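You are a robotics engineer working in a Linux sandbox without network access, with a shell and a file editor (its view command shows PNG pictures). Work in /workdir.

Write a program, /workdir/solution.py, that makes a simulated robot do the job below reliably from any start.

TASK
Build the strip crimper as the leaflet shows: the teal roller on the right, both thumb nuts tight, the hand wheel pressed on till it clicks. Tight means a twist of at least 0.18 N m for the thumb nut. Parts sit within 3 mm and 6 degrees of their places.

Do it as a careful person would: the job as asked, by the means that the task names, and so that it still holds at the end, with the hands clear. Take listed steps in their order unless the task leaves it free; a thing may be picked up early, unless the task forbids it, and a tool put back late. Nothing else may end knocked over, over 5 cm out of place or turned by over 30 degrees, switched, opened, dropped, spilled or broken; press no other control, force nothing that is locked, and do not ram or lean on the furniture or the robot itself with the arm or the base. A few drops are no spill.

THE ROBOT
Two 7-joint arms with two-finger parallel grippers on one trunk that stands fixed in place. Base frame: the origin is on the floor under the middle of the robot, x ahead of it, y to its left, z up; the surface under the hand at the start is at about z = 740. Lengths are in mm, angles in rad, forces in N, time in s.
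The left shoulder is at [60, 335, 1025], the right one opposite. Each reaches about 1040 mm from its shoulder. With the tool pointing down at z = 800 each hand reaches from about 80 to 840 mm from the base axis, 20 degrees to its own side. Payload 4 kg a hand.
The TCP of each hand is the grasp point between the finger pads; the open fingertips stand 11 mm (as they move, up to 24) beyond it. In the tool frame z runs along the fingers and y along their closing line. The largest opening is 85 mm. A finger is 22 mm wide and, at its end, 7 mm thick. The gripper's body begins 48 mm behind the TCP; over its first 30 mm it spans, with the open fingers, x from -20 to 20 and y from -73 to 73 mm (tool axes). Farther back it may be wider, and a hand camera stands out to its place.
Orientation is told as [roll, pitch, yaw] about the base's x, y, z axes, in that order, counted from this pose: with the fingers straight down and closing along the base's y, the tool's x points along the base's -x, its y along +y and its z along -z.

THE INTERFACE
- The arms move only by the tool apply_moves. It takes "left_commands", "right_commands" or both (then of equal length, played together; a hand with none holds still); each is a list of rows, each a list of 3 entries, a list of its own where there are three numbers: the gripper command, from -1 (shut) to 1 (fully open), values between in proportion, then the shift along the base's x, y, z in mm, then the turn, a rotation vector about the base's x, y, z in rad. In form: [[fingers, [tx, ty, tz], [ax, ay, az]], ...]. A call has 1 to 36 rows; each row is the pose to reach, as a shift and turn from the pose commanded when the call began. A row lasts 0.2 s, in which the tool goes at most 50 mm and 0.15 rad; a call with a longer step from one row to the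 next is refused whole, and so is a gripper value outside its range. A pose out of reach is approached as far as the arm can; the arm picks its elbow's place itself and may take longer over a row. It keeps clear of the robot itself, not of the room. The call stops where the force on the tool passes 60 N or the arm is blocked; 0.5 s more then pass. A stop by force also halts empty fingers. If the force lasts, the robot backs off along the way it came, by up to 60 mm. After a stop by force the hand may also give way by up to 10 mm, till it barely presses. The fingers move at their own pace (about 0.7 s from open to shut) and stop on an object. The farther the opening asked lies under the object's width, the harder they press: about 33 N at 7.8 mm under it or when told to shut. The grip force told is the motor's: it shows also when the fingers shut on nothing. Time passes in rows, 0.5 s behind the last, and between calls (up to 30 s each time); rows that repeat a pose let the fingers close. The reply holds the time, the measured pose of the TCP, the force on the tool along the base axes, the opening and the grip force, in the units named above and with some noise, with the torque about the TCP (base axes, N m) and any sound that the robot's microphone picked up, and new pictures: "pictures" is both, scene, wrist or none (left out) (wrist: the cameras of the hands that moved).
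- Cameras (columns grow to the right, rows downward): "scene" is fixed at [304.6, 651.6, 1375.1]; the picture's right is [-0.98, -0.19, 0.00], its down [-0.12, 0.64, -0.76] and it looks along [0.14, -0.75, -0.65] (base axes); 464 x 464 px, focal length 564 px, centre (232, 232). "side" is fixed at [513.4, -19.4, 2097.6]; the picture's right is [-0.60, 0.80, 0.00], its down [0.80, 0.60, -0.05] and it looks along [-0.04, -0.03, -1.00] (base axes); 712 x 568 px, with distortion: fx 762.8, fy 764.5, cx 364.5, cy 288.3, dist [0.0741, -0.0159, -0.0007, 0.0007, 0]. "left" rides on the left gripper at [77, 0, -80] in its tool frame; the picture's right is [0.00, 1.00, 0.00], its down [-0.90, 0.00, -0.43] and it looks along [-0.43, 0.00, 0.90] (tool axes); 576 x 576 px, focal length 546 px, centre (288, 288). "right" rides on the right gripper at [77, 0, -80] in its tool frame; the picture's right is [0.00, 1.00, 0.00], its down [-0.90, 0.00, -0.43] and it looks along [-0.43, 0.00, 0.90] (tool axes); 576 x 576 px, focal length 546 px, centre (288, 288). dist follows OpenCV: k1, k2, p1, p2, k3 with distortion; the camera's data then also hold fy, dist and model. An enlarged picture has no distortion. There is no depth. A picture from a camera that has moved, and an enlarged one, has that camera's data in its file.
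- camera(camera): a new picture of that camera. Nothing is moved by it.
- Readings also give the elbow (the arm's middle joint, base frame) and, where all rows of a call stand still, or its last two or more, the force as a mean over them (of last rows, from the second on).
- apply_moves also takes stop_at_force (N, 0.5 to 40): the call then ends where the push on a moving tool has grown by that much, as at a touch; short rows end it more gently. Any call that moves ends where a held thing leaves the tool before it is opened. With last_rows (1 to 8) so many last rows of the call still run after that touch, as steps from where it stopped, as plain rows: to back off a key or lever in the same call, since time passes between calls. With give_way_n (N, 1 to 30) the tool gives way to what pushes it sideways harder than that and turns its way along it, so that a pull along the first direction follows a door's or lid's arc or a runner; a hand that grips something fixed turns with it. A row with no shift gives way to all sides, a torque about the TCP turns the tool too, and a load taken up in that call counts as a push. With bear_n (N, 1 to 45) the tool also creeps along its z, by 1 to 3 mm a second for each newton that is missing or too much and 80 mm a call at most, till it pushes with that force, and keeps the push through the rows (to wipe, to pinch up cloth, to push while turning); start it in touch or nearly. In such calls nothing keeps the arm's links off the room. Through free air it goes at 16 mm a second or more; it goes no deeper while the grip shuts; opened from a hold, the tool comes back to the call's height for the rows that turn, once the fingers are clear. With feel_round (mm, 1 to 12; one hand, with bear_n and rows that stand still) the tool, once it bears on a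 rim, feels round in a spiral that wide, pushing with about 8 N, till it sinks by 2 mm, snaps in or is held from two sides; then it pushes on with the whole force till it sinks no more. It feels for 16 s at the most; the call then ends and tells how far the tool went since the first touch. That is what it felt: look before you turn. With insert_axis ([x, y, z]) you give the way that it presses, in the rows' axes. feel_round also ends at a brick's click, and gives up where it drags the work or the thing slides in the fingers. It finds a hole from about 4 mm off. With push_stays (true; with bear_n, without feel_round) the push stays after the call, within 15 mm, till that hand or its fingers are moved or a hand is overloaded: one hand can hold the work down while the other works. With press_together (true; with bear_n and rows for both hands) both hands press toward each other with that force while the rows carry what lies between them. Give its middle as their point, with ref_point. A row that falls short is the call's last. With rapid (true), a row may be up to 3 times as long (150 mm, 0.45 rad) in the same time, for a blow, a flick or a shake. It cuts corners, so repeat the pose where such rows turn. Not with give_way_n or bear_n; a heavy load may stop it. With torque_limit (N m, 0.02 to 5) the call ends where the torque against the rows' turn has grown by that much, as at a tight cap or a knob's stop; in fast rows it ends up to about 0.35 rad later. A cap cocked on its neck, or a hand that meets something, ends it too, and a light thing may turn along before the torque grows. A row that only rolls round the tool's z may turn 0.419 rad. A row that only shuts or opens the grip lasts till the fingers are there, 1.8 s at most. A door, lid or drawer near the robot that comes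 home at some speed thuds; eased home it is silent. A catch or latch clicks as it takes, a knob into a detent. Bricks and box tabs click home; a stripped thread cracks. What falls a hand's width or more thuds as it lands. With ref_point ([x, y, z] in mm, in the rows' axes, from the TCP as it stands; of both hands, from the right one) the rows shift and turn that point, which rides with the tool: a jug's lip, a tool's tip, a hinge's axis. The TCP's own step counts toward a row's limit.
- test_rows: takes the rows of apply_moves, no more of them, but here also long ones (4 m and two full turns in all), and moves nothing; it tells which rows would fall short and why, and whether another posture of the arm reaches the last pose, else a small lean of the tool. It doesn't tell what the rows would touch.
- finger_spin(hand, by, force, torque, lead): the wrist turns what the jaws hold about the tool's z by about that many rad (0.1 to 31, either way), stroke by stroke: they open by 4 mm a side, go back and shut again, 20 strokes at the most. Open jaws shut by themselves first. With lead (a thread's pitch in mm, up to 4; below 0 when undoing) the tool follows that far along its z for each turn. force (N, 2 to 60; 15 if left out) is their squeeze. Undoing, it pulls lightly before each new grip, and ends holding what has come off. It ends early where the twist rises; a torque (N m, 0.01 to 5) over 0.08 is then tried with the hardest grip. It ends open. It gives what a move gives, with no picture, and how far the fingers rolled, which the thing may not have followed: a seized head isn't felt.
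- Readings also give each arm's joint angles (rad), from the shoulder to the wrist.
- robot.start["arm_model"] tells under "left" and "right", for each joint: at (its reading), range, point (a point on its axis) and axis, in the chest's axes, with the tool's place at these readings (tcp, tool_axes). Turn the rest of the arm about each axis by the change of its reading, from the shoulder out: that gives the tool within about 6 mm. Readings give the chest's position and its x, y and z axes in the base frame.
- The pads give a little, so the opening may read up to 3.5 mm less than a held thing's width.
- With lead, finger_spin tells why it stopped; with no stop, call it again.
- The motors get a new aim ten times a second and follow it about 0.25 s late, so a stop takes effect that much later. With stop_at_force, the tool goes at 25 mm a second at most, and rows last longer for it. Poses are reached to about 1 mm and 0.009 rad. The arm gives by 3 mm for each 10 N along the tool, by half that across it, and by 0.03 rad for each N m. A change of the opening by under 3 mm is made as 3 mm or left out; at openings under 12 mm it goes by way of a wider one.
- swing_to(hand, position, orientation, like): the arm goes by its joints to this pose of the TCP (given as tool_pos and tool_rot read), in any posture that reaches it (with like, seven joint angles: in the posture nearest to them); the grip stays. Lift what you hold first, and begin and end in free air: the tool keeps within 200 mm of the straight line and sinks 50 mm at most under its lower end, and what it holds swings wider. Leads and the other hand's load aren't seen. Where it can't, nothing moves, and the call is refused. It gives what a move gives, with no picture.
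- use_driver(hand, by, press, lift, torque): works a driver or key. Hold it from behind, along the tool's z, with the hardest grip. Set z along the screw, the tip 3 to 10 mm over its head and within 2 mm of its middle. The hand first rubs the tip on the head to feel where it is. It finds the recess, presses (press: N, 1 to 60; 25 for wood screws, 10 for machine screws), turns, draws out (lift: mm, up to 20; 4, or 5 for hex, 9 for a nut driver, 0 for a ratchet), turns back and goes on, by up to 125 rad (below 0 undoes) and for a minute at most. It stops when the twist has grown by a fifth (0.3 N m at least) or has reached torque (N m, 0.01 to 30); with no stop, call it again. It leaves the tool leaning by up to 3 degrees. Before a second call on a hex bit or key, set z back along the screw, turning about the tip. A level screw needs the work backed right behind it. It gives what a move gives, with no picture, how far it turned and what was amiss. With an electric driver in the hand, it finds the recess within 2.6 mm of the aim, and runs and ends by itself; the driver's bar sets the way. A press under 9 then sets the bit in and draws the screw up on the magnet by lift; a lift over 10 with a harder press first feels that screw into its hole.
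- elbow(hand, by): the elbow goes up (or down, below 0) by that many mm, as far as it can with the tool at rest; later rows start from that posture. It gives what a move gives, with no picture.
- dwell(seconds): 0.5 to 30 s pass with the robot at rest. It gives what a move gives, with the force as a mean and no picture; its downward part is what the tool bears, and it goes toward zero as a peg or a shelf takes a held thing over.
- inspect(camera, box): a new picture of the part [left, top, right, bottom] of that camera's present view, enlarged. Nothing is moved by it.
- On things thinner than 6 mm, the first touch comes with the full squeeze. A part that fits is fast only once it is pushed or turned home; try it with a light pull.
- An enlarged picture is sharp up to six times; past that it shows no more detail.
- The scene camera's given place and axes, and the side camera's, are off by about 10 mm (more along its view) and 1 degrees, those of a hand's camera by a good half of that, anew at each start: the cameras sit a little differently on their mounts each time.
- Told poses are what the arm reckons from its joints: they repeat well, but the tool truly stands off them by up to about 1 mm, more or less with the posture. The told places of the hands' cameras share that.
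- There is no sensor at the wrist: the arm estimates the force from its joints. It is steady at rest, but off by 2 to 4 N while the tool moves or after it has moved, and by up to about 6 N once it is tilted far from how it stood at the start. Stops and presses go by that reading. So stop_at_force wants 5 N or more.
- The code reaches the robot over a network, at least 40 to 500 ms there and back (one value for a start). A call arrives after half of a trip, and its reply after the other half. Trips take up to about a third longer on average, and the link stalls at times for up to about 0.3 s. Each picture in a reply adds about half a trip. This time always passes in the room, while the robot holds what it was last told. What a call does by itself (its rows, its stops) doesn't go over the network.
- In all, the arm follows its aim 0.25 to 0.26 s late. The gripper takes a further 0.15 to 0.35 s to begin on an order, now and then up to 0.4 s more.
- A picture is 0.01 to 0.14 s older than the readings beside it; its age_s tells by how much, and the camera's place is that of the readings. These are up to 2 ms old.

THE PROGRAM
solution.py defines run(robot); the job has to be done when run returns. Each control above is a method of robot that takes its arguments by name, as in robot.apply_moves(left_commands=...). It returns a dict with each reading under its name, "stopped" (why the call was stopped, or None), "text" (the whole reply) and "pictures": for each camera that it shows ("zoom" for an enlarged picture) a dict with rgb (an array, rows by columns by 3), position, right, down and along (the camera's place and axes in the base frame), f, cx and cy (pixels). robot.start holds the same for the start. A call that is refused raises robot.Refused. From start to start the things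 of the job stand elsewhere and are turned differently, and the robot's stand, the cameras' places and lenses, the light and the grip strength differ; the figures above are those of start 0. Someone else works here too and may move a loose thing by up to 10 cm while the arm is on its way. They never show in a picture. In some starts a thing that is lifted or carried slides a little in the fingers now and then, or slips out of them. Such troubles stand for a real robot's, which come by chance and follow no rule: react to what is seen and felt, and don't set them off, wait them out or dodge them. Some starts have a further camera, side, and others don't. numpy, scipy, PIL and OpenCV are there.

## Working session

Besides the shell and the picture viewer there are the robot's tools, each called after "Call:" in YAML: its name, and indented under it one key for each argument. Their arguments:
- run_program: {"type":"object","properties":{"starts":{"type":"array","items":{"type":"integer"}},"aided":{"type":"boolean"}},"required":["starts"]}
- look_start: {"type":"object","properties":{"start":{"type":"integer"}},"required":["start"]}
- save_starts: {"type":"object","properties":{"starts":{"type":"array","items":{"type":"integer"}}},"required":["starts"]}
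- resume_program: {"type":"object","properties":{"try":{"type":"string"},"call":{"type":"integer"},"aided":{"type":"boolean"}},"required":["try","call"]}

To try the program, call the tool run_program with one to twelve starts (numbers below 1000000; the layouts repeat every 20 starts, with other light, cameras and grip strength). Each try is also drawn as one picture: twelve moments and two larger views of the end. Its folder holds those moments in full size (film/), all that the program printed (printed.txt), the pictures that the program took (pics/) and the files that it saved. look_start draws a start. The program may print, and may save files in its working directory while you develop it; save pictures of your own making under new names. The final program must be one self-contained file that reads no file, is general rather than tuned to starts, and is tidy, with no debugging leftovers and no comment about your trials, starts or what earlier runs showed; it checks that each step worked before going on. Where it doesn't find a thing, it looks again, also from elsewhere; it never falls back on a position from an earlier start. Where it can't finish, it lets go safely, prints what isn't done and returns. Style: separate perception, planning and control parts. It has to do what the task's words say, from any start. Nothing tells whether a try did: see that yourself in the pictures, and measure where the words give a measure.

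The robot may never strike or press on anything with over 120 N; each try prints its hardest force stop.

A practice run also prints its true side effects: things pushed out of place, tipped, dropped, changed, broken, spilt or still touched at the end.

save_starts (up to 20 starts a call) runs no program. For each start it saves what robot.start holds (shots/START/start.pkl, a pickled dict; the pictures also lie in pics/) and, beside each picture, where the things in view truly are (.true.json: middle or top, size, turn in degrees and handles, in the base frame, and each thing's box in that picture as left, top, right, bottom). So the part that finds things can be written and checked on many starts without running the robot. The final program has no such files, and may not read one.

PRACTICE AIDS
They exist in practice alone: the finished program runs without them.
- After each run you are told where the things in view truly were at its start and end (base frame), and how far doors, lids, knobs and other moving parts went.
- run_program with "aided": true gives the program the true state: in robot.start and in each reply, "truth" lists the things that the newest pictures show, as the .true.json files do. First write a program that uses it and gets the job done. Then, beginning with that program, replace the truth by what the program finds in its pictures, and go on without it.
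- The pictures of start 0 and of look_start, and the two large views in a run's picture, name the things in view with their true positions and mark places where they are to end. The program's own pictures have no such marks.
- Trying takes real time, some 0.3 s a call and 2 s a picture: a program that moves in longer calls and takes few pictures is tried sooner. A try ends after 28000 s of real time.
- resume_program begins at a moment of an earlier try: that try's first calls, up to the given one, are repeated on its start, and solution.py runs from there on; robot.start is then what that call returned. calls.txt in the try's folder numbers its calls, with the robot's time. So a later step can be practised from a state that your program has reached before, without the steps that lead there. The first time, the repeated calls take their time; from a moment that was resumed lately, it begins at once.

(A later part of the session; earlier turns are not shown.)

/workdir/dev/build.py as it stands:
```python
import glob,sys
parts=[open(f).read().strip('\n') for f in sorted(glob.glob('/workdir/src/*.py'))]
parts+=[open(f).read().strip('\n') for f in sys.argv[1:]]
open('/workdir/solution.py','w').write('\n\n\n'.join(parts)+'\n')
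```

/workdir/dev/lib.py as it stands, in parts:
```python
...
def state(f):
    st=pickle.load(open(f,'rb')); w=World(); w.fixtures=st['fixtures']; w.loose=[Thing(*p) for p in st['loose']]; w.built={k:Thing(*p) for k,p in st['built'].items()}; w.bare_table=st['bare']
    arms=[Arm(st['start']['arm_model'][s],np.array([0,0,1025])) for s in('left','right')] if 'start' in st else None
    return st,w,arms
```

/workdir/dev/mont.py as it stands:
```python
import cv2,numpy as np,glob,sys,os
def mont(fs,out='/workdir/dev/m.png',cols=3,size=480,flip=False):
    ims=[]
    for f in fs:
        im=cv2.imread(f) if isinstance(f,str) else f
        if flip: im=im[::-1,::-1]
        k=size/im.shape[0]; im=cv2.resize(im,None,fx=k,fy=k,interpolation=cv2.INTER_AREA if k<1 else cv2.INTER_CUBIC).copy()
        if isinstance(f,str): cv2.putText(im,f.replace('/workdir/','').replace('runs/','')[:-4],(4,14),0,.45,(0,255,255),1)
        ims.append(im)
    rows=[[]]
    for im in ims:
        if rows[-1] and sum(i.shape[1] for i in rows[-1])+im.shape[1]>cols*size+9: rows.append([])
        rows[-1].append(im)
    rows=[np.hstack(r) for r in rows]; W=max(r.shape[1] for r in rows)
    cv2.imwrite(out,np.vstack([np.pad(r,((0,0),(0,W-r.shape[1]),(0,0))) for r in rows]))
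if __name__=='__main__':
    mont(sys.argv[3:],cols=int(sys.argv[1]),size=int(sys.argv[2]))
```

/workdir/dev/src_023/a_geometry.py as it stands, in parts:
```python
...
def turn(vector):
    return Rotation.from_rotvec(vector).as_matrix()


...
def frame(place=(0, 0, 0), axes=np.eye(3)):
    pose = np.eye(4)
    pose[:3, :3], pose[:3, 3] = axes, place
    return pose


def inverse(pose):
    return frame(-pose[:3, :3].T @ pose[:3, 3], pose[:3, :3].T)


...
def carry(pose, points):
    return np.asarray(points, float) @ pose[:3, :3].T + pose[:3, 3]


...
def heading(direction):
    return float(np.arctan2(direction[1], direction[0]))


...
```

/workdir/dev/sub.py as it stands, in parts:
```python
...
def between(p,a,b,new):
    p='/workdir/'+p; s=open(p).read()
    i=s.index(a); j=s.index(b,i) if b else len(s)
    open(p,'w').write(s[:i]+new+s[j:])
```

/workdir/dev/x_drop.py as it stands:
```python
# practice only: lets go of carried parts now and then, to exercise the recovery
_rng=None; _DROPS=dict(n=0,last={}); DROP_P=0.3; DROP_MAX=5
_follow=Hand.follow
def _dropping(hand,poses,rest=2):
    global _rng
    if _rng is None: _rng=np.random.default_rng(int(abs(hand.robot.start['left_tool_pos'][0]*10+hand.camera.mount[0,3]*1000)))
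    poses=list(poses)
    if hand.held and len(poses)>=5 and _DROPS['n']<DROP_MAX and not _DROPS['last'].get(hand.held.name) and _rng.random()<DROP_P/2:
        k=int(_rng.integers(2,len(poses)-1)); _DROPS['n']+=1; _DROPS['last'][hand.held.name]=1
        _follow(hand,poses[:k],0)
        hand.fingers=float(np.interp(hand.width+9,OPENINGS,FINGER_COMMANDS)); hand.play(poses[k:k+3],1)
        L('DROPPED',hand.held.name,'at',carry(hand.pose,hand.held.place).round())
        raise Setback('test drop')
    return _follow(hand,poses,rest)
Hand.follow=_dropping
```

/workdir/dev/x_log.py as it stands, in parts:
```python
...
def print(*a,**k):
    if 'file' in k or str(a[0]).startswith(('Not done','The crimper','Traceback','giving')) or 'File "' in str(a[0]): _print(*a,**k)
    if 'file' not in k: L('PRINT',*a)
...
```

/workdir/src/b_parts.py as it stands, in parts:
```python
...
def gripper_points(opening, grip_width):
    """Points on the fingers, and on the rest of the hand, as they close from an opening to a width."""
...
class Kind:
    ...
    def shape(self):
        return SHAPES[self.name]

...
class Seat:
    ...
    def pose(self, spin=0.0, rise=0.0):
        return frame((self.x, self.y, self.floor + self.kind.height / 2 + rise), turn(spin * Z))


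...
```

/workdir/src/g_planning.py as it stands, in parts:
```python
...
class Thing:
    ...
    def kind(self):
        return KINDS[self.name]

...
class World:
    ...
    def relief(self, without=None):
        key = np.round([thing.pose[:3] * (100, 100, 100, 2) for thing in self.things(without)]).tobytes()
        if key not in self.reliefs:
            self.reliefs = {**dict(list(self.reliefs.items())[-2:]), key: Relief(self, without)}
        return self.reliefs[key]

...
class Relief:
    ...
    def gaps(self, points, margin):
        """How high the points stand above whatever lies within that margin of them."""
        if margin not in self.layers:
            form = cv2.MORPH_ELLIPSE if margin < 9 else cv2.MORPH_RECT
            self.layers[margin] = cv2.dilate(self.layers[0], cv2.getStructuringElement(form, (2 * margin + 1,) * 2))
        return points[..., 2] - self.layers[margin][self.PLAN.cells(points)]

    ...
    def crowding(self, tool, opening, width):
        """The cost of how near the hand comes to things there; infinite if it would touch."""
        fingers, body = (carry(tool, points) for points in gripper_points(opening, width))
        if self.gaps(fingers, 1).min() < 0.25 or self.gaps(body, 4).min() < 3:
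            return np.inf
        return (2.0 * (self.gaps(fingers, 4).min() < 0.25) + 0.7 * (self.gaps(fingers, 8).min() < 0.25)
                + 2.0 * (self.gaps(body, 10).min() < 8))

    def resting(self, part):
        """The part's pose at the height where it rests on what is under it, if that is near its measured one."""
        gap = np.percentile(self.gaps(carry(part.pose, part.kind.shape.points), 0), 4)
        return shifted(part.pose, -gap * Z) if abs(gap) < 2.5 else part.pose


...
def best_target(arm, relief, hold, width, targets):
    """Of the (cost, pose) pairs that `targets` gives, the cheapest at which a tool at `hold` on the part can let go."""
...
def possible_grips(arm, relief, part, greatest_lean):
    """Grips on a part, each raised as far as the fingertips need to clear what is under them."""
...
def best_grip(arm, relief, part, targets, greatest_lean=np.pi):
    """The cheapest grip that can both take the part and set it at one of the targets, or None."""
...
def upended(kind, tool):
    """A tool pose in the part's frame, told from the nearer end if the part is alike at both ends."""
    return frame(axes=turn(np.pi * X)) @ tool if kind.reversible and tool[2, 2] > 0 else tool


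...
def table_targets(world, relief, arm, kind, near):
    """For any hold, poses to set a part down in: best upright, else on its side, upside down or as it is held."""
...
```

```bash
cd /workdir/dev; cat > t49.py <<'E'
from lib import *
st,w,arms=state('/workdir/runs/026_start39/state_859.pkl')
part=[p for p in w.loose if p.name=='guide'][0]
print(part.pose,w.fixtures['roller board'])
arm=arms[0]
rel=w.relief(part); T=table_targets(w,rel,arm,part.kind,part.place); pose=rel.resting(part)
G=sorted(possible_grips(arm,rel,part,np.pi),key=lambda g:g.cost); print(len(G)); n=0
for g in G:
    lean=np.degrees(np.arccos(-g.pose[2,2]))
    if lean<62:
        tool=pose@g.pose; cr=[rel.crowding(tool@frame(-b*Z),g.opening,g.width) for b in (0,20)]
        f,b=(carry(tool,p) for p in gripper_points(g.opening,g.width))
        n+=1
        if n<25 or np.isfinite(max(cr)) and n<400 and n%10==0: print(n,'%.1f'%g.cost,g.width,g.opening,'lean %.0f'%lean,inverse(g.pose)[:3,3].round(),cr,rel.gaps(f,1).min().round(1),rel.gaps(b,4).min().round(1),best_target(arm,rel,g.pose,g.width,T)[0])
print(n)
E
python t49.py
```

```text
[[  0.907  -0.     -0.422 459.872]
 [ -0.422  -0.     -0.907 151.004]
 [ -0.      1.     -0.    745.114]
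 [  0.      0.      0.      1.   ]] [[  0.021   1.      0.001 408.546]
 [ -1.      0.021   0.004 291.816]
 [  0.004  -0.001   1.    739.517]
 [  0.      0.      0.      1.   ]]
4587
1 5.4 24 37 lean 55 [-8.  0. 29.] [inf, inf] 0.5 -37.8 4.260786349102285
2 5.4 24 37 lean 55 [-4. -0. 26.] [inf, inf] 0.5 -37.8 4.291810470279628
3 5.4 24 37 lean 55 [ 1. -0. 23.] [inf, inf] 0.5 -30.9 4.322371395167538
4 5.4 24 37 lean 55 [ 5. -0. 20.] [inf, inf] 0.5 -37.2 4.3572461313680435
5 5.4 24 37 lean 55 [ 9. -0. 17.] [inf, inf] 0.5 -37.3 7.407356767332022
6 6.0 24 37 lean 55 [-5. -0. 28.] [inf, inf] 1.7 -36.6 4.273479964208684
7 6.0 24 37 lean 55 [-0. -0. 25.] [inf, inf] 1.7 -36.6 4.304062157798851
8 6.0 24 37 lean 55 [ 4. -0. 22.] [inf, inf] 1.7 -29.7 4.334166064078751
9 6.0 24 37 lean 55 [ 8. -0. 19.] [inf, inf] 1.7 -36.0 4.374369394557622
10 6.0 24 37 lean 55 [13. -0. 16.] [inf, inf] 1.7 -42.3 15.596536331227629
11 6.2 24 37 lean 45 [ 9. -0. 16.] [inf, inf] 0.5 -56.6 3.718376407858866
12 6.2 24 37 lean 45 [ 5. -0. 20.] [inf, inf] 0.5 -53.1 3.500594814168084
13 6.2 24 37 lean 45 [ 2. -0. 24.] [inf, inf] 0.5 -53.1 3.4439842790336113
14 6.2 24 37 lean 45 [-2. -0. 27.] [inf, inf] 0.5 -60.1 3.387818223768572
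15 6.2 24 37 lean 45 [-6.  0. 31.] [inf, inf] 0.5 -60.1 3.3321462839980764
16 6.3 24 37 lean 45 [12.  0. 14.] [inf, inf] 1.1 -56.0 10.820437857995877
17 6.3 24 37 lean 45 [ 8.  0. 18.] [inf, inf] 1.1 -56.0 3.529137956103957
18 6.3 24 37 lean 45 [ 4. -0. 22.] [inf, inf] 1.1 -52.5 3.472453532135171
19 6.3 24 37 lean 45 [ 0. -0. 26.] [inf, inf] 1.1 -59.5 3.4161832687243705
20 6.3 24 37 lean 45 [-4.  0. 30.] [inf, inf] 1.1 -59.5 3.3603776118512116
21 6.4 24 37 lean 55 [-5. -0. 27.] [inf, inf] 0.5 -37.8 4.2822522230954405
22 6.4 24 37 lean 55 [-1. -0. 24.] [inf, inf] 0.5 -37.8 4.312959049954188
23 6.4 24 37 lean 55 [ 4. -0. 21.] [inf, inf] 0.5 -30.9 4.343186680806209
24 6.4 24 37 lean 55 [ 8.  0. 18.] [inf, inf] 0.5 -37.3 4.9876124587168515
1350
```

```bash
cd /workdir/dev; cat > ed.py <<'E'
from sub import *
between('src/g_planning.py',"        found = []\n        for way_cost","    return targets\n\n\ndef best_station",
"""        costs, poses = [], np.zeros((0, 4, 4))
        for (way_cost, axes, yaws), (spot_cost, spot) in product(ways, spots):
            height = -(kind.shape.points @ axes[2]).min()
            drop = max(0, 0.4 - (fingers @ axes[2]).min() - height)
            rotations = turn(np.outer(yaws + heading(spot - arm.shoulder), Z)) @ axes
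            poses = np.vstack([poses, [frame(spot + (height + drop) * Z, rotation) for rotation in rotations]])
            costs += [urgency * way_cost + spot_cost + 2.5 * drop] * len(yaws)
        next_hand = poses[:, :3, 3] + poses[:, :3, 2] * (120, 120, 0) + 45 * Z  # where it is for the next grip
        return list(zip(costs + 5 * (relief.gaps(next_hand, 60) < 0), poses))
""")
E
python ed.py; cat > t49.py <<'E'
from lib import *
st,w,arms=state('/workdir/runs/026_start39/state_859.pkl')
part=[p for p in w.loose if p.name=='guide'][0]
for n in (0,1,2):
    w.set_downs=[part.place]*n
    for arm in arms:
        rel=w.relief(part); T=table_targets(w,rel,arm,part.kind,part.place)
        g=best_grip(arm,rel,part,T)
        if g:
            c,t=best_target(arm,rel,upended(part.kind,g.pose),g.width,T); print(n,arm.outward,g.cost,c,t[:3,3],t[:3,2])
E
python t49.py; time python t43.py
```

```text
0 1.0 20.99358551696473 15.903099069696287 [460.  150.  745.8] [0.415 0.91  0.   ]
0 -1.0 23.317228660047576 18.6083041472199 [390.  150.  745.8] [ 0.827 -0.562  0.   ]
1 1.0 36.352965748393785 31.045438319927282 [510.  150.  745.8] [-0.376 -0.927  0.   ]
1 -1.0 38.31722866004757 33.6083041472199 [390.  150.  745.8] [ 0.827 -0.562  0.   ]
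2 1.0 51.352965748393785 46.04543831992728 [510.  150.  745.8] [-0.376 -0.927  0.   ]
2 -1.0 53.31722866004757 48.6083041472199 [390.  150.  745.8] [ 0.827 -0.562  0.   ]
start21/d028 pin 0 788.0 D1(t0) 5s
start21/d043 yellow roller 90 759.0 i9(t56) ->0 D0(t0) 6s
start21/d064 spacer 90 748.0 i16(t57) ->0 D0(t0) 3s
start24/d054 guide 90 760.0 i23(t0) ->90 i10(t45) ->0 D1(t0) 12s
start24/d067 spacer 90 748.0 i11(t35) ->0 D0(t0) 4s
start27/d066 spacer 79 774.0 i10(t34) ->0 D0(t0) 3s
start27/d076 wheel 65 779.0 i11(t48) ->0 D0(t0) 2s
start29/d021 pin 90 752.0 i73(t21) ->90 D11(t35) 3s
start29/d022 pin 90 752.0 i69(t21) ->90 D11(t35) 3s
start29/d044 teal roller 113 764.0 i22(t7) ->90 i9(t35) ->0 D0(t0) 8s
start29/d050 guide 90 776.0 i10(t45) ->0 D0(t0) 4s
start29/d055 guide 90 746.0 i21(t0) ->90 i9(t45) ->0 D0(t0) 5s
start29/d060 spacer 90 772.0 NOGRIP 1s
start29/d065 spacer 90 748.0 i10(t45) ->0 D0(t0) 3s
start29/d075 nut 180 770.0 i30(t45) ->90 i13(t35) ->0 D1(t0) 4s
start29/d085 wheel 180 751.0 i28(t45) ->90 i9(t35) ->0 D1(t0) 4s
start30/d051 guide 90 746.0 i23(t0) ->90 i9(t45) ->0 D0(t0) 5s
start30/d058 spacer 90 772.0 i11(t56) ->0 D0(t0) 3s
start31/d049 guide 90 746.0 i9(t45) ->0 D0(t0) 2s
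start31/d054 guide 75 780.0 i15(t30) ->0 D0(t0) 6s
start31/d069 nut 180 746.0 i30(t34) ->90 i12(t45) ->0 D1(t0) 3s
start31/d074 nut 90 752.0 i22(t45) ->0 D1(t0) 1s
81 80
real	1m23.507s
user	2m34.698s
sys	0m9.156s
```

```bash
cd /workdir; cp -r src dev/src_027; awk 'length>120' src/*.py; python dev/build.py dev/x_log.py dev/x_drop.py
```

```text
(no output)
```

Call:
run_program:
  starts: [50,51,52,53,54,55,56,57]
  aided: true

```text
start 50: the program ran to its end; ended at 2145 s after 882 calls; force stops 0; side effects: none; picture: runs/027_start50/film.png
truly, at the start (base frame, mm): crimper base middle [510.0, -100.0, 775.0], turned -94.0 degrees; axle pin middle [554.0, 225.0, 772.0], turned -89.0 degrees; thick washer middle [556.0, 131.0, 758.0], turned -89.0 degrees; spacer middle [345.0, -170.0, 753.0], turned 132.0 degrees; slotted strip guide middle [414.0, 212.0, 767.0], turned -89.0 degrees; axle pin middle [555.0, 180.0, 772.0], turned -89.0 degrees; thick washer middle [556.0, 93.0, 758.0], turned -89.0 degrees; spacer middle [498.0, -312.0, 761.0], turned -93.0 degrees; slotted strip guide middle [342.0, 288.0, 759.0], turned 28.0 degrees; short fluted roller middle [739.0, 224.0, 751.0], turned -6.0 degrees; necked fluted roller middle [508.0, 102.0, 771.0], turned -13.0 degrees; top plate middle [568.0, -330.0, 762.0], turned -93.0 degrees; thumb nut middle [390.0, -252.0, 751.0], turned -158.0 degrees; thumb nut middle [339.0, -367.0, 746.0], turned -25.0 degrees; hand wheel middle [455.0, -383.0, 759.0], turned -93.0 degrees; board of frame parts middle [503.0, -327.0, 750.0], turned -93.0 degrees
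truly, at the end (base frame, mm): crimper base middle [510.0, -100.0, 775.0], turned -94.0 degrees; axle pin middle [512.0, -83.0, 773.0], turned -138.0 degrees; thick washer middle [512.0, -83.0, 766.0], turned -33.0 degrees; spacer middle [506.0, -158.0, 777.0], turned 128.0 degrees; slotted strip guide middle [547.0, -102.0, 768.0], turned -94.0 degrees; axle pin middle [509.0, -117.0, 773.0], turned -137.0 degrees; thick washer middle [509.0, -117.0, 766.0], turned -122.0 degrees; spacer middle [515.0, -42.0, 777.0], turned -36.0 degrees; slotted strip guide middle [475.0, -97.0, 768.0], turned 86.0 degrees; short fluted roller middle [512.0, -83.0, 779.0], turned 35.0 degrees; necked fluted roller middle [510.0, -117.0, 791.0], turned -56.0 degrees; top plate middle [511.0, -100.0, 793.0], turned -94.0 degrees; thumb nut middle [506.0, -158.0, 802.0], turned 128.0 degrees; thumb nut middle [514.0, -42.0, 802.0], turned -36.0 degrees; hand wheel middle [510.0, -117.0, 816.0], turned -44.0 degrees; board of frame parts middle [503.0, -327.0, 750.0], turned -93.0 degrees
The crimper is built.

start 51: the program ran to its end; ended at 2300 s after 981 calls; force stops 0; side effects: none; picture: runs/027_start51/film.png
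truly, at the start (base frame, mm): crimper base middle [485.0, 33.0, 775.0], turned -100.0 degrees; axle pin middle [570.0, 340.0, 772.0], turned -90.0 degrees; thick washer middle [570.0, 246.0, 758.0], turned -90.0 degrees; spacer middle [376.0, -300.0, 748.0], turned 90.0 degrees; slotted strip guide middle [430.0, 330.0, 767.0], turned -90.0 degrees; axle pin middle [570.0, 295.0, 772.0], turned -90.0 degrees; thick washer middle [570.0, 208.0, 758.0], turned -90.0 degrees; spacer middle [495.0, -215.0, 761.0], turned -90.0 degrees; slotted strip guide middle [636.0, 254.0, 759.0], turned -124.0 degrees; short fluted roller middle [571.0, 432.0, 751.0], turned 146.0 degrees; necked fluted roller middle [517.0, 220.0, 771.0], turned 101.0 degrees; top plate middle [565.0, -230.0, 762.0], turned -90.0 degrees; thumb nut middle [357.0, -77.0, 746.0], turned 162.0 degrees; thumb nut middle [353.0, -172.0, 746.0], turned 77.0 degrees; hand wheel middle [455.0, -288.0, 759.0], turned -90.0 degrees; board of rollers middle [500.0, 280.0, 751.0], turned -90.0 degrees
truly, at the end (base frame, mm): crimper base middle [484.0, 34.0, 775.0], turned -100.0 degrees; axle pin middle [487.0, 51.0, 773.0], turned -133.0 degrees; thick washer middle [487.0, 51.0, 766.0], turned 138.0 degrees; slotted strip guide middle [449.0, 40.0, 768.0], turned -100.0 degrees; axle pin middle [481.0, 17.0, 773.0], turned -109.0 degrees; thick washer middle [481.0, 17.0, 766.0], turned -131.0 degrees; spacer middle [495.0, 91.0, 777.0], turned -55.0 degrees; slotted strip guide middle [520.0, 27.0, 768.0], turned -100.0 degrees; short fluted roller middle [487.0, 51.0, 779.0], turned 2.0 degrees; necked fluted roller middle [482.0, 18.0, 791.0], turned -37.0 degrees; top plate middle [484.0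, 34.0, 793.0], turned -100.0 degrees; thumb nut middle [495.0, 91.0, 802.0], turned 164.0 degrees; thumb nut middle [474.0, -23.0, 802.0], turned 61.0 degrees; hand wheel middle [482.0, 18.0, 816.0], turned -50.0 degrees; board of rollers middle [500.0, 280.0, 751.0], turned -90.0 degrees; board of frame parts middle [500.0, -230.0, 750.0], turned -90.0 degrees
The crimper is built.

start 52: the program ran to its end; ended at 1891 s after 894 calls; force stops 0; side effects: none; picture: runs/027_start52/film.png
truly, at the start (base frame, mm): crimper base middle [478.0, 16.0, 775.0], turned -87.0 degrees; axle pin middle [513.0, 323.0, 772.0], turned -92.0 degrees; thick washer middle [509.0, 230.0, 758.0], turned -92.0 degrees; spacer middle [285.0, -17.0, 753.0], turned -78.0 degrees; slotted strip guide middle [373.0, 319.0, 767.0], turned -92.0 degrees; axle pin middle [511.0, 278.0, 772.0], turned -92.0 degrees; thick washer middle [508.0, 192.0, 758.0], turned -92.0 degrees; spacer middle [445.0, -215.0, 761.0], turned -90.0 degrees; slotted strip guide middle [288.0, 297.0, 759.0], turned 52.0 degrees; short fluted roller middle [439.0, 419.0, 751.0], turned 5.0 degrees; necked fluted roller middle [424.0, 202.0, 771.0], turned 4.0 degrees; top plate middle [515.0, -230.0, 762.0], turned -90.0 degrees; thumb nut middle [286.0, -71.0, 746.0], turned 101.0 degrees; thumb nut middle [380.0, -224.0, 754.0], turned -90.0 degrees; hand wheel middle [405.0, -288.0, 759.0], turned -90.0 degrees; board of rollers middle [441.0, 266.0, 751.0], turned -92.0 degrees
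truly, at the end (base frame, mm): crimper base middle [475.0, 15.0, 775.0], turned -87.0 degrees; axle pin middle [474.0, 32.0, 773.0], turned -118.0 degrees; thick washer middle [476.0, -2.0, 766.0], turned -59.0 degrees; spacer middle [472.0, 73.0, 777.0], turned -74.0 degrees; slotted strip guide middle [511.0, 18.0, 768.0], turned -86.0 degrees; axle pin middle [476.0, -2.0, 773.0], turned -134.0 degrees; thick washer middle [474.0, 32.0, 766.0], turned -15.0 degrees; spacer middle [479.0, -42.0, 777.0], turned -70.0 degrees; slotted strip guide middle [439.0, 13.0, 768.0], turned -87.0 degrees; short fluted roller middle [474.0, 33.0, 779.0], turned -164.0 degrees; necked fluted roller middle [477.0, -2.0, 791.0], turned -48.0 degrees; top plate middle [475.0, 15.0, 793.0], turned -87.0 degrees; thumb nut middle [472.0, 73.0, 802.0], turned 100.0 degrees; thumb nut middle [479.0, -43.0, 802.0], turned -109.0 degrees; hand wheel middle [477.0, -2.0, 816.0], turned -77.0 degrees; board of rollers middle [441.0, 266.0, 751.0], turned -92.0 degrees
The crimper is built.

start 53: the program ran to its end; ended at 884 s after 464 calls; force stops 0; side effects: none; picture: runs/027_start53/film.png
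truly, at the start (base frame, mm): crimper base middle [482.0, -46.0, 775.0], turned -101.0 degrees; axle pin middle [574.0, 231.0, 772.0], turned -92.0 degrees; thick washer middle [570.0, 137.0, 758.0], turned -92.0 degrees; spacer middle [683.0, -365.0, 753.0], turned 94.0 degrees; slotted strip guide middle [433.0, 226.0, 767.0], turned -92.0 degrees; axle pin middle [572.0, 186.0, 772.0], turned -92.0 degrees; thick washer middle [569.0, 99.0, 758.0], turned -92.0 degrees; spacer middle [495.0, -315.0, 761.0], turned -90.0 degrees; slotted strip guide middle [356.0, 154.0, 746.0], turned -95.0 degrees; short fluted roller middle [462.0, 356.0, 751.0], turned -48.0 degrees; necked fluted roller middle [523.0, 117.0, 771.0], turned 176.0 degrees; top plate middle [565.0, -330.0, 762.0], turned -90.0 degrees; thumb nut middle [382.0, -283.0, 750.0], turned 145.0 degrees; thumb nut middle [430.0, -324.0, 754.0], turned -90.0 degrees; hand wheel middle [455.0, -388.0, 759.0], turned -90.0 degrees; board of frame parts middle [500.0, -330.0, 750.0], turned -90.0 degrees
truly, at the end (base frame, mm): crimper base middle [482.0, -46.0, 775.0], turned -101.0 degrees; axle pin middle [574.0, 231.0, 772.0], turned -92.0 degrees; thick washer middle [570.0, 137.0, 758.0], turned -92.0 degrees; spacer middle [683.0, -365.0, 753.0], turned 94.0 degrees; slotted strip guide middle [433.0, 226.0, 767.0], turned -92.0 degrees; axle pin middle [572.0, 186.0, 772.0], turned -92.0 degrees; thick washer middle [569.0, 99.0, 758.0], turned -92.0 degrees; spacer middle [495.0, -315.0, 761.0], turned -90.0 degrees; slotted strip guide middle [356.0, 154.0, 746.0], turned -95.0 degrees; short fluted roller middle [462.0, 356.0, 751.0], turned -48.0 degrees; necked fluted roller middle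 [523.0, 117.0, 771.0], turned 176.0 degrees; top plate middle [565.0, -330.0, 762.0], turned -90.0 degrees; thumb nut middle [382.0, -283.0, 750.0], turned 145.0 degrees; thumb nut middle [430.0, -324.0, 754.0], turned -90.0 degrees; hand wheel middle [455.0, -388.0, 759.0], turned -90.0 degrees; board of frame parts middle [500.0, -330.0, 750.0], turned -90.0 degrees
Not done: left axle pin, right axle pin, left washer, right washer, yellow roller, teal roller, far strip guide, near strip guide, left spacer, right spacer, top plate, left thumb nut, right thumb nut, hand wheel

start 54: the program ran to its end; ended at 1752 s after 850 calls; force stops 0; side effects: none; picture: runs/027_start54/film.png
truly, at the start (base frame, mm): crimper base middle [570.0, -23.0, 775.0], turned -80.0 degrees; axle pin middle [624.0, 270.0, 772.0], turned -91.0 degrees; thick washer middle [622.0, 176.0, 758.0], turned -91.0 degrees; spacer middle [505.0, -413.0, 753.0], turned 79.0 degrees; slotted strip guide middle [484.0, 263.0, 767.0], turned -91.0 degrees; axle pin middle [623.0, 225.0, 772.0], turned -91.0 degrees; thick washer middle [622.0, 138.0, 758.0], turned -91.0 degrees; spacer middle [545.0, -265.0, 761.0], turned -90.0 degrees; slotted strip guide middle [409.0, 244.0, 759.0], turned -97.0 degrees; short fluted roller middle [558.0, 378.0, 751.0], turned -110.0 degrees; necked fluted roller middle [558.0, 145.0, 771.0], turned 30.0 degrees; top plate middle [615.0, -280.0, 762.0], turned -90.0 degrees; thumb nut middle [390.0, -214.0, 746.0], turned 102.0 degrees; thumb nut middle [480.0, -274.0, 754.0], turned -90.0 degrees; hand wheel middle [505.0, -338.0, 759.0], turned -90.0 degrees; board of frame parts middle [550.0, -280.0, 750.0], turned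 -90.0 degrees
truly, at the end (base frame, mm): crimper base middle [570.0, -23.0, 775.0], turned -80.0 degrees; axle pin middle [573.0, -40.0, 773.0], turned -126.0 degrees; thick washer middle [567.0, -6.0, 766.0], turned -22.0 degrees; spacer middle [580.0, -80.0, 777.0], turned -141.0 degrees; slotted strip guide middle [605.0, -16.0, 768.0], turned -80.0 degrees; axle pin middle [567.0, -6.0, 773.0], turned -110.0 degrees; thick washer middle [573.0, -40.0, 766.0], turned -50.0 degrees; spacer middle [559.0, 34.0, 777.0], turned -35.0 degrees; slotted strip guide middle [534.0, -29.0, 768.0], turned -80.0 degrees; short fluted roller middle [567.0, -6.0, 779.0], turned 126.0 degrees; necked fluted roller middle [573.0, -40.0, 791.0], turned -13.0 degrees; top plate middle [570.0, -23.0, 793.0], turned -80.0 degrees; thumb nut middle [580.0, -80.0, 802.0], turned 71.0 degrees; thumb nut middle [559.0, 34.0, 802.0], turned -90.0 degrees; hand wheel middle [573.0, -40.0, 816.0], turned -29.0 degrees; board of frame parts middle [550.0, -280.0, 750.0], turned -90.0 degrees
The crimper is built.

start 55: the program ran to its end; ended at 2527 s after 1332 calls; force stops 0; side effects: none; picture: runs/027_start55/film.png
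truly, at the start (base frame, mm): crimper base middle [471.0, -55.0, 775.0], turned -128.0 degrees; axle pin middle [523.0, 254.0, 772.0], turned -78.0 degrees; thick washer middle [542.0, 162.0, 758.0], turned -78.0 degrees; spacer middle [404.0, -482.0, 753.0], turned -16.0 degrees; slotted strip guide middle [387.0, 216.0, 767.0], turned -78.0 degrees; axle pin middle [532.0, 210.0, 772.0], turned -78.0 degrees; thick washer middle [549.0, 125.0, 758.0], turned -78.0 degrees; spacer middle [445.0, -315.0, 761.0], turned -90.0 degrees; slotted strip guide middle [359.0, 294.0, 746.0], turned -20.0 degrees; short fluted roller middle [436.0, 230.0, 759.0], turned 5.0 degrees; necked fluted roller middle [469.0, 86.0, 771.0], turned -153.0 degrees; top plate middle [515.0, -330.0, 762.0], turned -90.0 degrees; thumb nut middle [320.0, -247.0, 746.0], turned -56.0 degrees; thumb nut middle [294.0, -307.0, 746.0], turned 155.0 degrees; hand wheel middle [305.0, -384.0, 751.0], turned -50.0 degrees; board of frame parts middle [450.0, -330.0, 750.0], turned -90.0 degrees
truly, at the end (base frame, mm): crimper base middle [469.0, -55.0, 775.0], turned -129.0 degrees; axle pin middle [458.0, -68.0, 773.0], turned -5.0 degrees; thick washer middle [458.0, -68.0, 766.0], turned 17.0 degrees; slotted strip guide middle [497.0, -78.0, 768.0], turned -130.0 degrees; axle pin middle [480.0, -41.0, 773.0], turned -162.0 degrees; thick washer middle [480.0, -41.0, 766.0], turned -87.0 degrees; spacer middle [506.0, -10.0, 777.0], turned -10.0 degrees; slotted strip guide middle [441.0, -32.0, 768.0], turned -129.0 degrees; short fluted roller middle [480.0, -41.0, 779.0], turned 25.0 degrees; necked fluted roller middle [458.0, -68.0, 791.0], turned 88.0 degrees; top plate middle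 [469.0, -55.0, 793.0], turned -129.0 degrees; thumb nut middle [506.0, -10.0, 802.0], turned -122.0 degrees; thumb nut middle [432.0, -100.0, 802.0], turned -64.0 degrees; hand wheel middle [458.0, -68.0, 816.0], turned 0.0 degrees; board of frame parts middle [450.0, -330.0, 750.0], turned -90.0 degrees; board of rollers middle [466.0, 182.0, 751.0], turned -78.0 degrees
The crimper is built.

start 56: the program ran to its end; ended at 2158 s after 1057 calls; force stops 0; side effects: none; picture: runs/027_start56/film.png
truly, at the start (base frame, mm): crimper base middle [435.0, -27.0, 775.0], turned -113.0 degrees; axle pin middle [503.0, 284.0, 772.0], turned -86.0 degrees; thick washer middle [509.0, 190.0, 758.0], turned -86.0 degrees; spacer middle [297.0, -256.0, 753.0], turned 79.0 degrees; slotted strip guide middle [364.0, 265.0, 767.0], turned -86.0 degrees; axle pin middle [506.0, 239.0, 772.0], turned -86.0 degrees; thick washer middle [512.0, 152.0, 758.0], turned -86.0 degrees; spacer middle [445.0, -265.0, 761.0], turned -90.0 degrees; slotted strip guide middle [338.0, 376.0, 759.0], turned 31.0 degrees; short fluted roller middle [420.0, 281.0, 759.0], turned 91.0 degrees; necked fluted roller middle [423.0, 158.0, 771.0], turned -163.0 degrees; top plate middle [515.0, -280.0, 762.0], turned -90.0 degrees; thumb nut middle [380.0, -218.0, 754.0], turned -90.0 degrees; thumb nut middle [303.0, -204.0, 746.0], turned 127.0 degrees; hand wheel middle [405.0, -338.0, 759.0], turned -90.0 degrees; board of frame parts middle [450.0, -280.0, 750.0], turned -90.0 degrees
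truly, at the end (base frame, mm): crimper base middle [435.0, -28.0, 775.0], turned -112.0 degrees; axle pin middle [442.0, -12.0, 773.0], turned -152.0 degrees; thick washer middle [429.0, -44.0, 766.0], turned -95.0 degrees; spacer middle [413.0, -82.0, 777.0], turned 69.0 degrees; slotted strip guide middle [402.0, -14.0, 768.0], turned -112.0 degrees; axle pin middle [429.0, -44.0, 773.0], turned 37.0 degrees; thick washer middle [442.0, -12.0, 766.0], turned -138.0 degrees; spacer middle [457.0, 26.0, 777.0], turned -52.0 degrees; slotted strip guide middle [468.0, -42.0, 768.0], turned 67.0 degrees; short fluted roller middle [442.0, -12.0, 779.0], turned 16.0 degrees; necked fluted roller middle [430.0, -44.0, 791.0], turned -150.0 degrees; top plate middle [435.0, -28.0, 793.0], turned -113.0 degrees; thumb nut middle [413.0, -82.0, 802.0], turned -135.0 degrees; thumb nut middle [457.0, 26.0, 802.0], turned 74.0 degrees; hand wheel middle [430.0, -44.0, 816.0], turned -22.0 degrees; board of frame parts middle [450.0, -280.0, 750.0], turned -90.0 degrees
The crimper is built.

start 57: the program ran to its end; ended at 1731 s after 812 calls; force stops 0; side effects: none; picture: runs/027_start57/film.png
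truly, at the start (base frame, mm): crimper base middle [409.0, -70.0, 775.0], turned -97.0 degrees; axle pin middle [470.0, 227.0, 772.0], turned -94.0 degrees; thick washer middle [463.0, 133.0, 758.0], turned -94.0 degrees; spacer middle [567.0, -319.0, 753.0], turned 159.0 degrees; slotted strip guide middle [330.0, 227.0, 767.0], turned -94.0 degrees; axle pin middle [467.0, 182.0, 772.0], turned -94.0 degrees; thick washer middle [460.0, 95.0, 758.0], turned -94.0 degrees; spacer middle [395.0, -315.0, 761.0], turned -90.0 degrees; slotted strip guide middle [246.0, 160.0, 759.0], turned 146.0 degrees; short fluted roller middle [495.0, 273.0, 757.0], turned 77.0 degrees; necked fluted roller middle [381.0, 216.0, 771.0], turned 102.0 degrees; top plate middle [465.0, -330.0, 762.0], turned -90.0 degrees; thumb nut middle [330.0, -268.0, 754.0], turned -90.0 degrees; thumb nut middle [248.0, -287.0, 746.0], turned -51.0 degrees; hand wheel middle [355.0, -388.0, 759.0], turned -90.0 degrees; board of frame parts middle [400.0, -330.0, 750.0], turned -90.0 degrees
truly, at the end (base frame, mm): crimper base middle [409.0, -71.0, 775.0], turned -97.0 degrees; axle pin middle [407.0, -87.0, 773.0], turned -147.0 degrees; thick washer middle [412.0, -53.0, 766.0], turned -134.0 degrees; spacer middle [417.0, -13.0, 777.0], turned -149.0 degrees; slotted strip guide middle [374.0, -66.0, 768.0], turned -97.0 degrees; axle pin middle [411.0, -54.0, 773.0], turned -131.0 degrees; thick washer middle [407.0, -87.0, 766.0], turned -134.0 degrees; spacer middle [402.0, -128.0, 777.0], turned -68.0 degrees; slotted strip guide middle [445.0, -75.0, 768.0], turned 83.0 degrees; short fluted roller middle [412.0, -53.0, 779.0], turned -98.0 degrees; necked fluted roller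 middle [408.0, -87.0, 791.0], turned 43.0 degrees; top plate middle [409.0, -71.0, 793.0], turned -97.0 degrees; thumb nut middle [417.0, -13.0, 802.0], turned -68.0 degrees; thumb nut middle [402.0, -128.0, 802.0], turned -73.0 degrees; hand wheel middle [408.0, -87.0, 816.0], turned -47.0 degrees; board of frame parts middle [400.0, -330.0, 750.0], turned -90.0 degrees
The crimper is built.
```

```bash
cd /workdir; grep -v elbow runs/027_start53/log.txt | cut -c1-220 | head -70; ls runs/027_start53 | head -40
```

```text
[9 18s] mount 0.37 59.3 [-2.4 -6.  -6.3 -0.  -0.1 -0.4]
[14 28s] mount 0.40 45.2 [-4.8 -1.2 -3.8 -0.1 -0.1 -0. ]
[19 37s] mount 0.41 67.1 [-3.2 -0.9 -7.1  0.1 -0.1  0.1]
[19 37s] PRINT cameras: the right camera does not show the fingers clearly
[29 58s] mount 0.87 59.3 [-0.6 -2.   7.7  0.1 -0.  -0.2]
[34 67s] mount 0.83 45.2 [-0.8 -2.   7.9  0.1 -0.  -0.2]
[39 76s] mount 0.84 67.1 [-0.9 -1.9  7.9  0.1  0.  -0.2]
[49 96s] mount 0.37 59.3 [-2.4 -6.1 -6.3 -0.  -0.2 -0.5]
[54 105s] mount 0.40 45.2 [-4.8 -1.2 -3.7 -0.1 -0.1 -0. ]
[59 114s] mount 0.38 67.1 [-3.1 -0.9 -7.1  0.1 -0.1  0.1]
[59 114s] PRINT cameras: the right camera does not show the fingers clearly
[69 134s] mount 0.07 59.3 [ 4.9 -5.  -0.7  0.3 -0.  -0.1]
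[74 143s] mount 0.46 45.2 [-7.  -4.2 17.   0.  -0.1 -0.2]
[79 152s] mount 0.75 67.1 [-0.9 -1.9 14.1  0.1  0.  -0.2]
[89 172s] mount 0.37 59.3 [-2.3 -5.9 -6.2 -0.1 -0.2 -0.3]
[94 181s] mount 0.40 45.2 [-4.8 -1.2 -3.7 -0.1 -0.1 -0. ]
[99 190s] mount 0.41 67.1 [-3.1 -0.9 -7.1  0.1 -0.1  0.1]
[99 190s] PRINT cameras: the right camera does not show the fingers clearly
[109 210s] mount 0.85 59.3 [-0.6 -2.   7.7  0.2 -0.  -0.3]
[114 219s] mount 0.83 45.2 [-0.7 -2.   7.9  0.1  0.  -0.2]
[119 228s] mount 0.83 67.1 [-0.8 -2.   8.   0.2  0.  -0.3]
[129 248s] mount 0.38 59.3 [-2.4 -6.  -6.3  0.  -0.2 -0.5]
[134 257s] mount 0.40 45.2 [-4.9 -1.2 -3.6 -0.  -0.1 -0. ]
[139 266s] mount 0.41 67.1 [-3.2 -0.8 -7.1  0.1 -0.1  0.1]
[139 266s] PRINT cameras: the right camera does not show the fingers clearly
[149 286s] mount 0.08 59.3 [ 6.2 -5.3 -1.8  0.2  0.  -0.3]
[154 295s] mount 0.46 45.2 [-7.  -4.3 16.9  0.1 -0.1 -0.3]
[159 304s] mount 0.83 67.1 [-0.9 -2.   7.9  0.1  0.  -0.2]
[169 324s] mount 0.38 59.3 [-2.4 -6.  -6.2  0.  -0.2 -0.5]
[174 333s] mount 0.40 45.2 [-4.9 -1.2 -3.6 -0.  -0.1 -0. ]
[179 342s] mount 0.41 67.1 [-3.2 -0.9 -7.   0.1 -0.1  0.1]
[179 342s] PRINT cameras: the right camera does not show the fingers clearly
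[189 361s] mount 0.50 59.3 [-5.6 -4.4 14.5  0.  -0.  -0.3]
[194 370s] mount 0.46 45.2 [-7.  -4.2 16.9  0.  -0.  -0.3]
[199 379s] mount 0.32 67.1 [-1.2 -2.  11.1  0.1  0.1 -0.3]
[209 399s] mount 0.37 59.3 [-2.4 -5.9 -6.2  0.  -0.2 -0.4]
[214 408s] mount 0.40 45.2 [-5.  -1.2 -3.6 -0.  -0.1 -0. ]
[219 418s] mount 0.41 67.1 [-3.2 -0.9 -7.   0.1 -0.1  0.1]
[219 418s] PRINT cameras: the right camera does not show the fingers clearly
[229 437s] mount 0.83 59.3 [-0.8 -2.3  7.9  0.1  0.  -0.4]
[234 446s] mount 0.80 45.2 [-0.7 -2.6  7.8  0.   0.  -0.5]
[239 456s] mount 0.91 67.1 [-1.  -2.2  7.9  0.1  0.1 -0.4]
[249 476s] mount 0.38 59.3 [-2.4 -5.9 -6.3  0.  -0.2 -0.4]
[254 485s] mount 0.39 45.2 [-4.9 -1.3 -3.3 -0.1 -0.1 -0.1]
[259 494s] mount 0.41 67.1 [-3.2 -0.9 -7.   0.1 -0.1  0.1]
[259 494s] PRINT cameras: the right camera does not show the fingers clearly
[269 513s] mount 0.51 59.3 [-5.7 -4.4 14.6  0.   0.  -0.3]
[274 522s] mount 0.46 45.2 [-7.1 -4.3 17.   0.  -0.  -0.3]
[279 531s] mount 0.56 67.1 [-5.4  0.4 14.1  0.1  0.  -0.3]
[289 551s] mount 0.37 59.3 [-2.4 -5.9 -6.2 -0.  -0.1 -0.4]
[294 560s] mount 0.38 45.2 [-4.9 -1.3 -2.9 -0.1 -0.1 -0.1]
[299 569s] mount 0.41 67.1 [-3.2 -0.9 -7.   0.1 -0.1  0.1]
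[299 569s] PRINT cameras: the right camera does not show the fingers clearly
[309 589s] mount 0.89 59.3 [-0.9 -2.1  7.8  0.1  0.  -0.2]
[314 598s] mount 0.86 45.5 [-0.6 -1.9  7.6  0.2  0.  -0.2]
[319 607s] mount 0.76 67.6 [-0.7 -2.   7.6  0.2 -0.  -0.2]
[329 627s] mount 0.38 59.3 [-2.5 -5.9 -6.2  0.  -0.1 -0.4]
[334 636s] mount 0.40 45.2 [-4.9 -1.2 -3.4 -0.1 -0.1 -0. ]
[339 644s] mount 0.42 67.1 [-3.2 -0.8 -7.   0.1 -0.1  0.1]
[339 644s] PRINT cameras: the right camera does not show the fingers clearly
[349 664s] mount 0.49 59.5 [-5.5 -4.3 14.6  0.1 -0.  -0.3]
[354 673s] mount 0.44 45.5 [-6.8  0.6 16.3  0.2  0.  -0.2]
[359 682s] mount 0.57 67.6 [-4.9  0.5 13.4  0.2  0.  -0.3]
[369 702s] mount 0.37 59.3 [-2.5 -6.  -6.2  0.  -0.2 -0.5]
[374 711s] mount 0.38 45.2 [-5.  -1.3 -2.9 -0.1 -0.1 -0.1]
[379 720s] mount 0.41 67.1 [-3.2 -0.9 -6.9  0.1 -0.1  0.1]
[379 720s] PRINT cameras: the right camera does not show the fingers clearly
[389 740s] mount 0.90 59.5 [-1.  -2.2  7.8  0.1  0.1 -0.3]
[394 749s] mount 0.86 45.5 [-0.5 -1.8  7.5  0.2 -0.  -0.1]
[399 758s] mount 0.77 67.6 [-0.8 -2.   7.7  0.2  0.  -0.2]
calls.txt
film
film.png
log.txt
pics
printed.txt
solution.py
```

```bash
cd /workdir; for s in 50 51 52 54 55 56 57; do echo "== $s"; grep -E "PRINT|DROPPED|SET_DOWN" runs/027_start$s/log.txt | grep -v "test drop" | sed 's/stopped: stopped in row//' | cut -c1-120; done
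```

```text
== 50
[299 615s] DROPPED yellow roller at [739. 223. 826.]
[443 909s] PRINT near strip guide: the left arm was  3 (left hand): the held thing left the tool; the commanded pose is 
[499 1010s] SET_DOWN
[536 1082s] DROPPED guide at [474. -73. 847.]
[666 1341s] DROPPED plate at [ 521. -122.  832.]
[791 1779s] SET_DOWN
[882 2145s] PRINT The crimper is built.
== 51
[215 431s] DROPPED pin at [570. 295. 832.]
[344 688s] DROPPED yellow roller at [550. 174. 840.]
[422 839s] DROPPED teal roller at [493.  49. 852.]
[469 924s] SET_DOWN
[500 997s] SET_DOWN
[508 1010s] PRINT teal roller: the teal roller slipped out of the fingers
[679 1355s] DROPPED spacer at [ 376. -302.  837.]
[736 1450s] SET_DOWN
[795 1570s] DROPPED plate at [ 564. -231.  801.]
[981 2299s] PRINT The crimper is built.
== 52
[196 340s] DROPPED pin at [516. 168. 853.]
[305 538s] DROPPED washer at [477.  33. 833.]
[403 700s] DROPPED yellow roller at [439. 418. 788.]
[531 926s] DROPPED guide at [287. 296. 841.]
[644 1111s] DROPPED spacer at [ 445. -216.  814.]
[743 1275s] PRINT top plate: the base is no longer where it was
[894 1891s] PRINT The crimper is built.
== 54
[276 463s] PRINT yellow roller: the yellow roller is no longer where it was
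[329 540s] DROPPED yellow roller at [653. 236. 840.]
[507 854s] DROPPED spacer at [ 504. -413.  842.]
[571 943s] SET_DOWN
[722 1574s] DROPPED wheel at [ 504. -338.  803.]
[775 1646s] PRINT hand wheel: the right arm was  7 (right hand): the held thing left the tool; the commanded pose is now
[850 1752s] PRINT The crimper is built.
== 55
[222 372s] DROPPED pin at [485. -24. 853.]
[265 431s] PRINT right axle pin: the pin is no longer where it was
[425 704s] DROPPED yellow roller at [483.  79. 839.]
[474 777s] PRINT yellow roller: the yellow roller is no longer where it was
[528 862s] SET_DOWN
[642 1059s] SET_DOWN
[679 1120s] DROPPED guide at [469.  10. 847.]
[730 1194s] PRINT near strip guide: the left arm was  12 (left hand): the held thing left the tool; the commanded pose i
[783 1272s] SET_DOWN
[811 1321s] SET_DOWN
[873 1426s] PRINT left spacer: the right arm was  5 (right hand): the held thing left the tool; the commanded pose is no
[1048 1904s] DROPPED nut at [ 295. -306.  806.]
[1110 1987s] SET_DOWN
[1139 2039s] PRINT right thumb nut: the right arm was  6 (right hand): the held thing left the tool; the commanded pose 
[1194 2117s] SET_DOWN
[1232 2179s] SET_DOWN
[1332 2527s] PRINT The crimper is built.
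== 56
[191 320s] DROPPED pin at [442. -10. 853.]
[286 505s] SET_DOWN
[305 536s] PRINT left axle pin: the left axle pin does not go home
[525 924s] PRINT far strip guide: the left arm was  8 (left hand): the held thing left the tool; the commanded pose is n
[602 1048s] SET_DOWN
[632 1102s] DROPPED guide at [403. -14. 848.]
[795 1398s] DROPPED nut at [451.   8. 835.]
[883 1717s] PRINT right thumb nut: the right arm was  10 (right hand): the held thing left the tool; the commanded pose 
[972 2032s] DROPPED wheel at [ 407. -337.  826.]
[1057 2158s] PRINT The crimper is built.
== 57
[240 413s] DROPPED washer at [433. -10. 834.]
[475 836s] DROPPED spacer at [ 396. -314.  835.]
[550 954s] DROPPED plate at [ 459. -197.  833.]
[630 1077s] DROPPED nut at [ 331. -267.  836.]
[729 1414s] SET_DOWN
[812 1731s] PRINT The crimper is built.
```

```bash
cd /workdir; ls runs/027_start53/pics | head -20; cat runs/027_start53/calls.txt | head -24 | cut -c1-150; grep -h "mount" runs/02[3467]_start*/log.txt | grep -v refined | awk '{print $4}' | sort | uniq -c | tr '\n' ';'
```

```text
000_left.json
000_left.png
000_right.json
000_right.png
000_scene.json
000_scene.png
000_side.json
000_side.png
011_zoom.json
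011_zoom.png
018_zoom.json
018_zoom.png
024_zoom.json
024_zoom.png
037_zoom.json
037_zoom.png
044_zoom.json
044_zoom.png
050_zoom.json
050_zoom.png
1 2.5 s apply_moves
2 4.9 s apply_moves
3 7.3 s apply_moves
4 9.7 s apply_moves
5 12.1 s apply_moves
6 14.1 s apply_moves
7 16.5 s apply_moves
8 18.3 s apply_moves
9 18.7 s inspect
10 22.1 s apply_moves
11 24.5 s apply_moves
12 25.9 s apply_moves
13 27.9 s apply_moves
14 28.2 s inspect
15 31.4 s apply_moves
16 33.8 s apply_moves
17 35.2 s apply_moves
18 37.0 s apply_moves
19 37.2 s inspect
20 39.5 s apply_moves
21 41.3 s apply_moves
22 44.1 s apply_moves
23 46.5 s apply_moves
24 48.9 s apply_moves
      1 0.07;      1 0.08;      1 0.32;      1 0.36;      7 0.37;      8 0.38;      1 0.39;      8 0.40;     10 0.41;      2 0.42;      1 0.44;      4 0.46;      1 0.49;      2 0.50;      1 0.51;      1 0.52;      1 0.53;      2 0.55;      1 0.56;      1 0.57;      1 0.58;      1 0.62;      1 0.63;      2 0.66;      1 0.67;      1 0.68;      1 0.69;      1 0.72;      4 0.73;      2 0.74;      4 0.75;      6 0.76;      4 0.77;      6 0.78;      1 0.79;      9 0.80;      6 0.81;     12 0.82;     13 0.83;     14 0.84;     13 0.85;     19 0.86;     14 0.87;     10 0.88;     15 0.89;     10 0.90;     15 0.91;      8 0.92;      6 0.93;
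```

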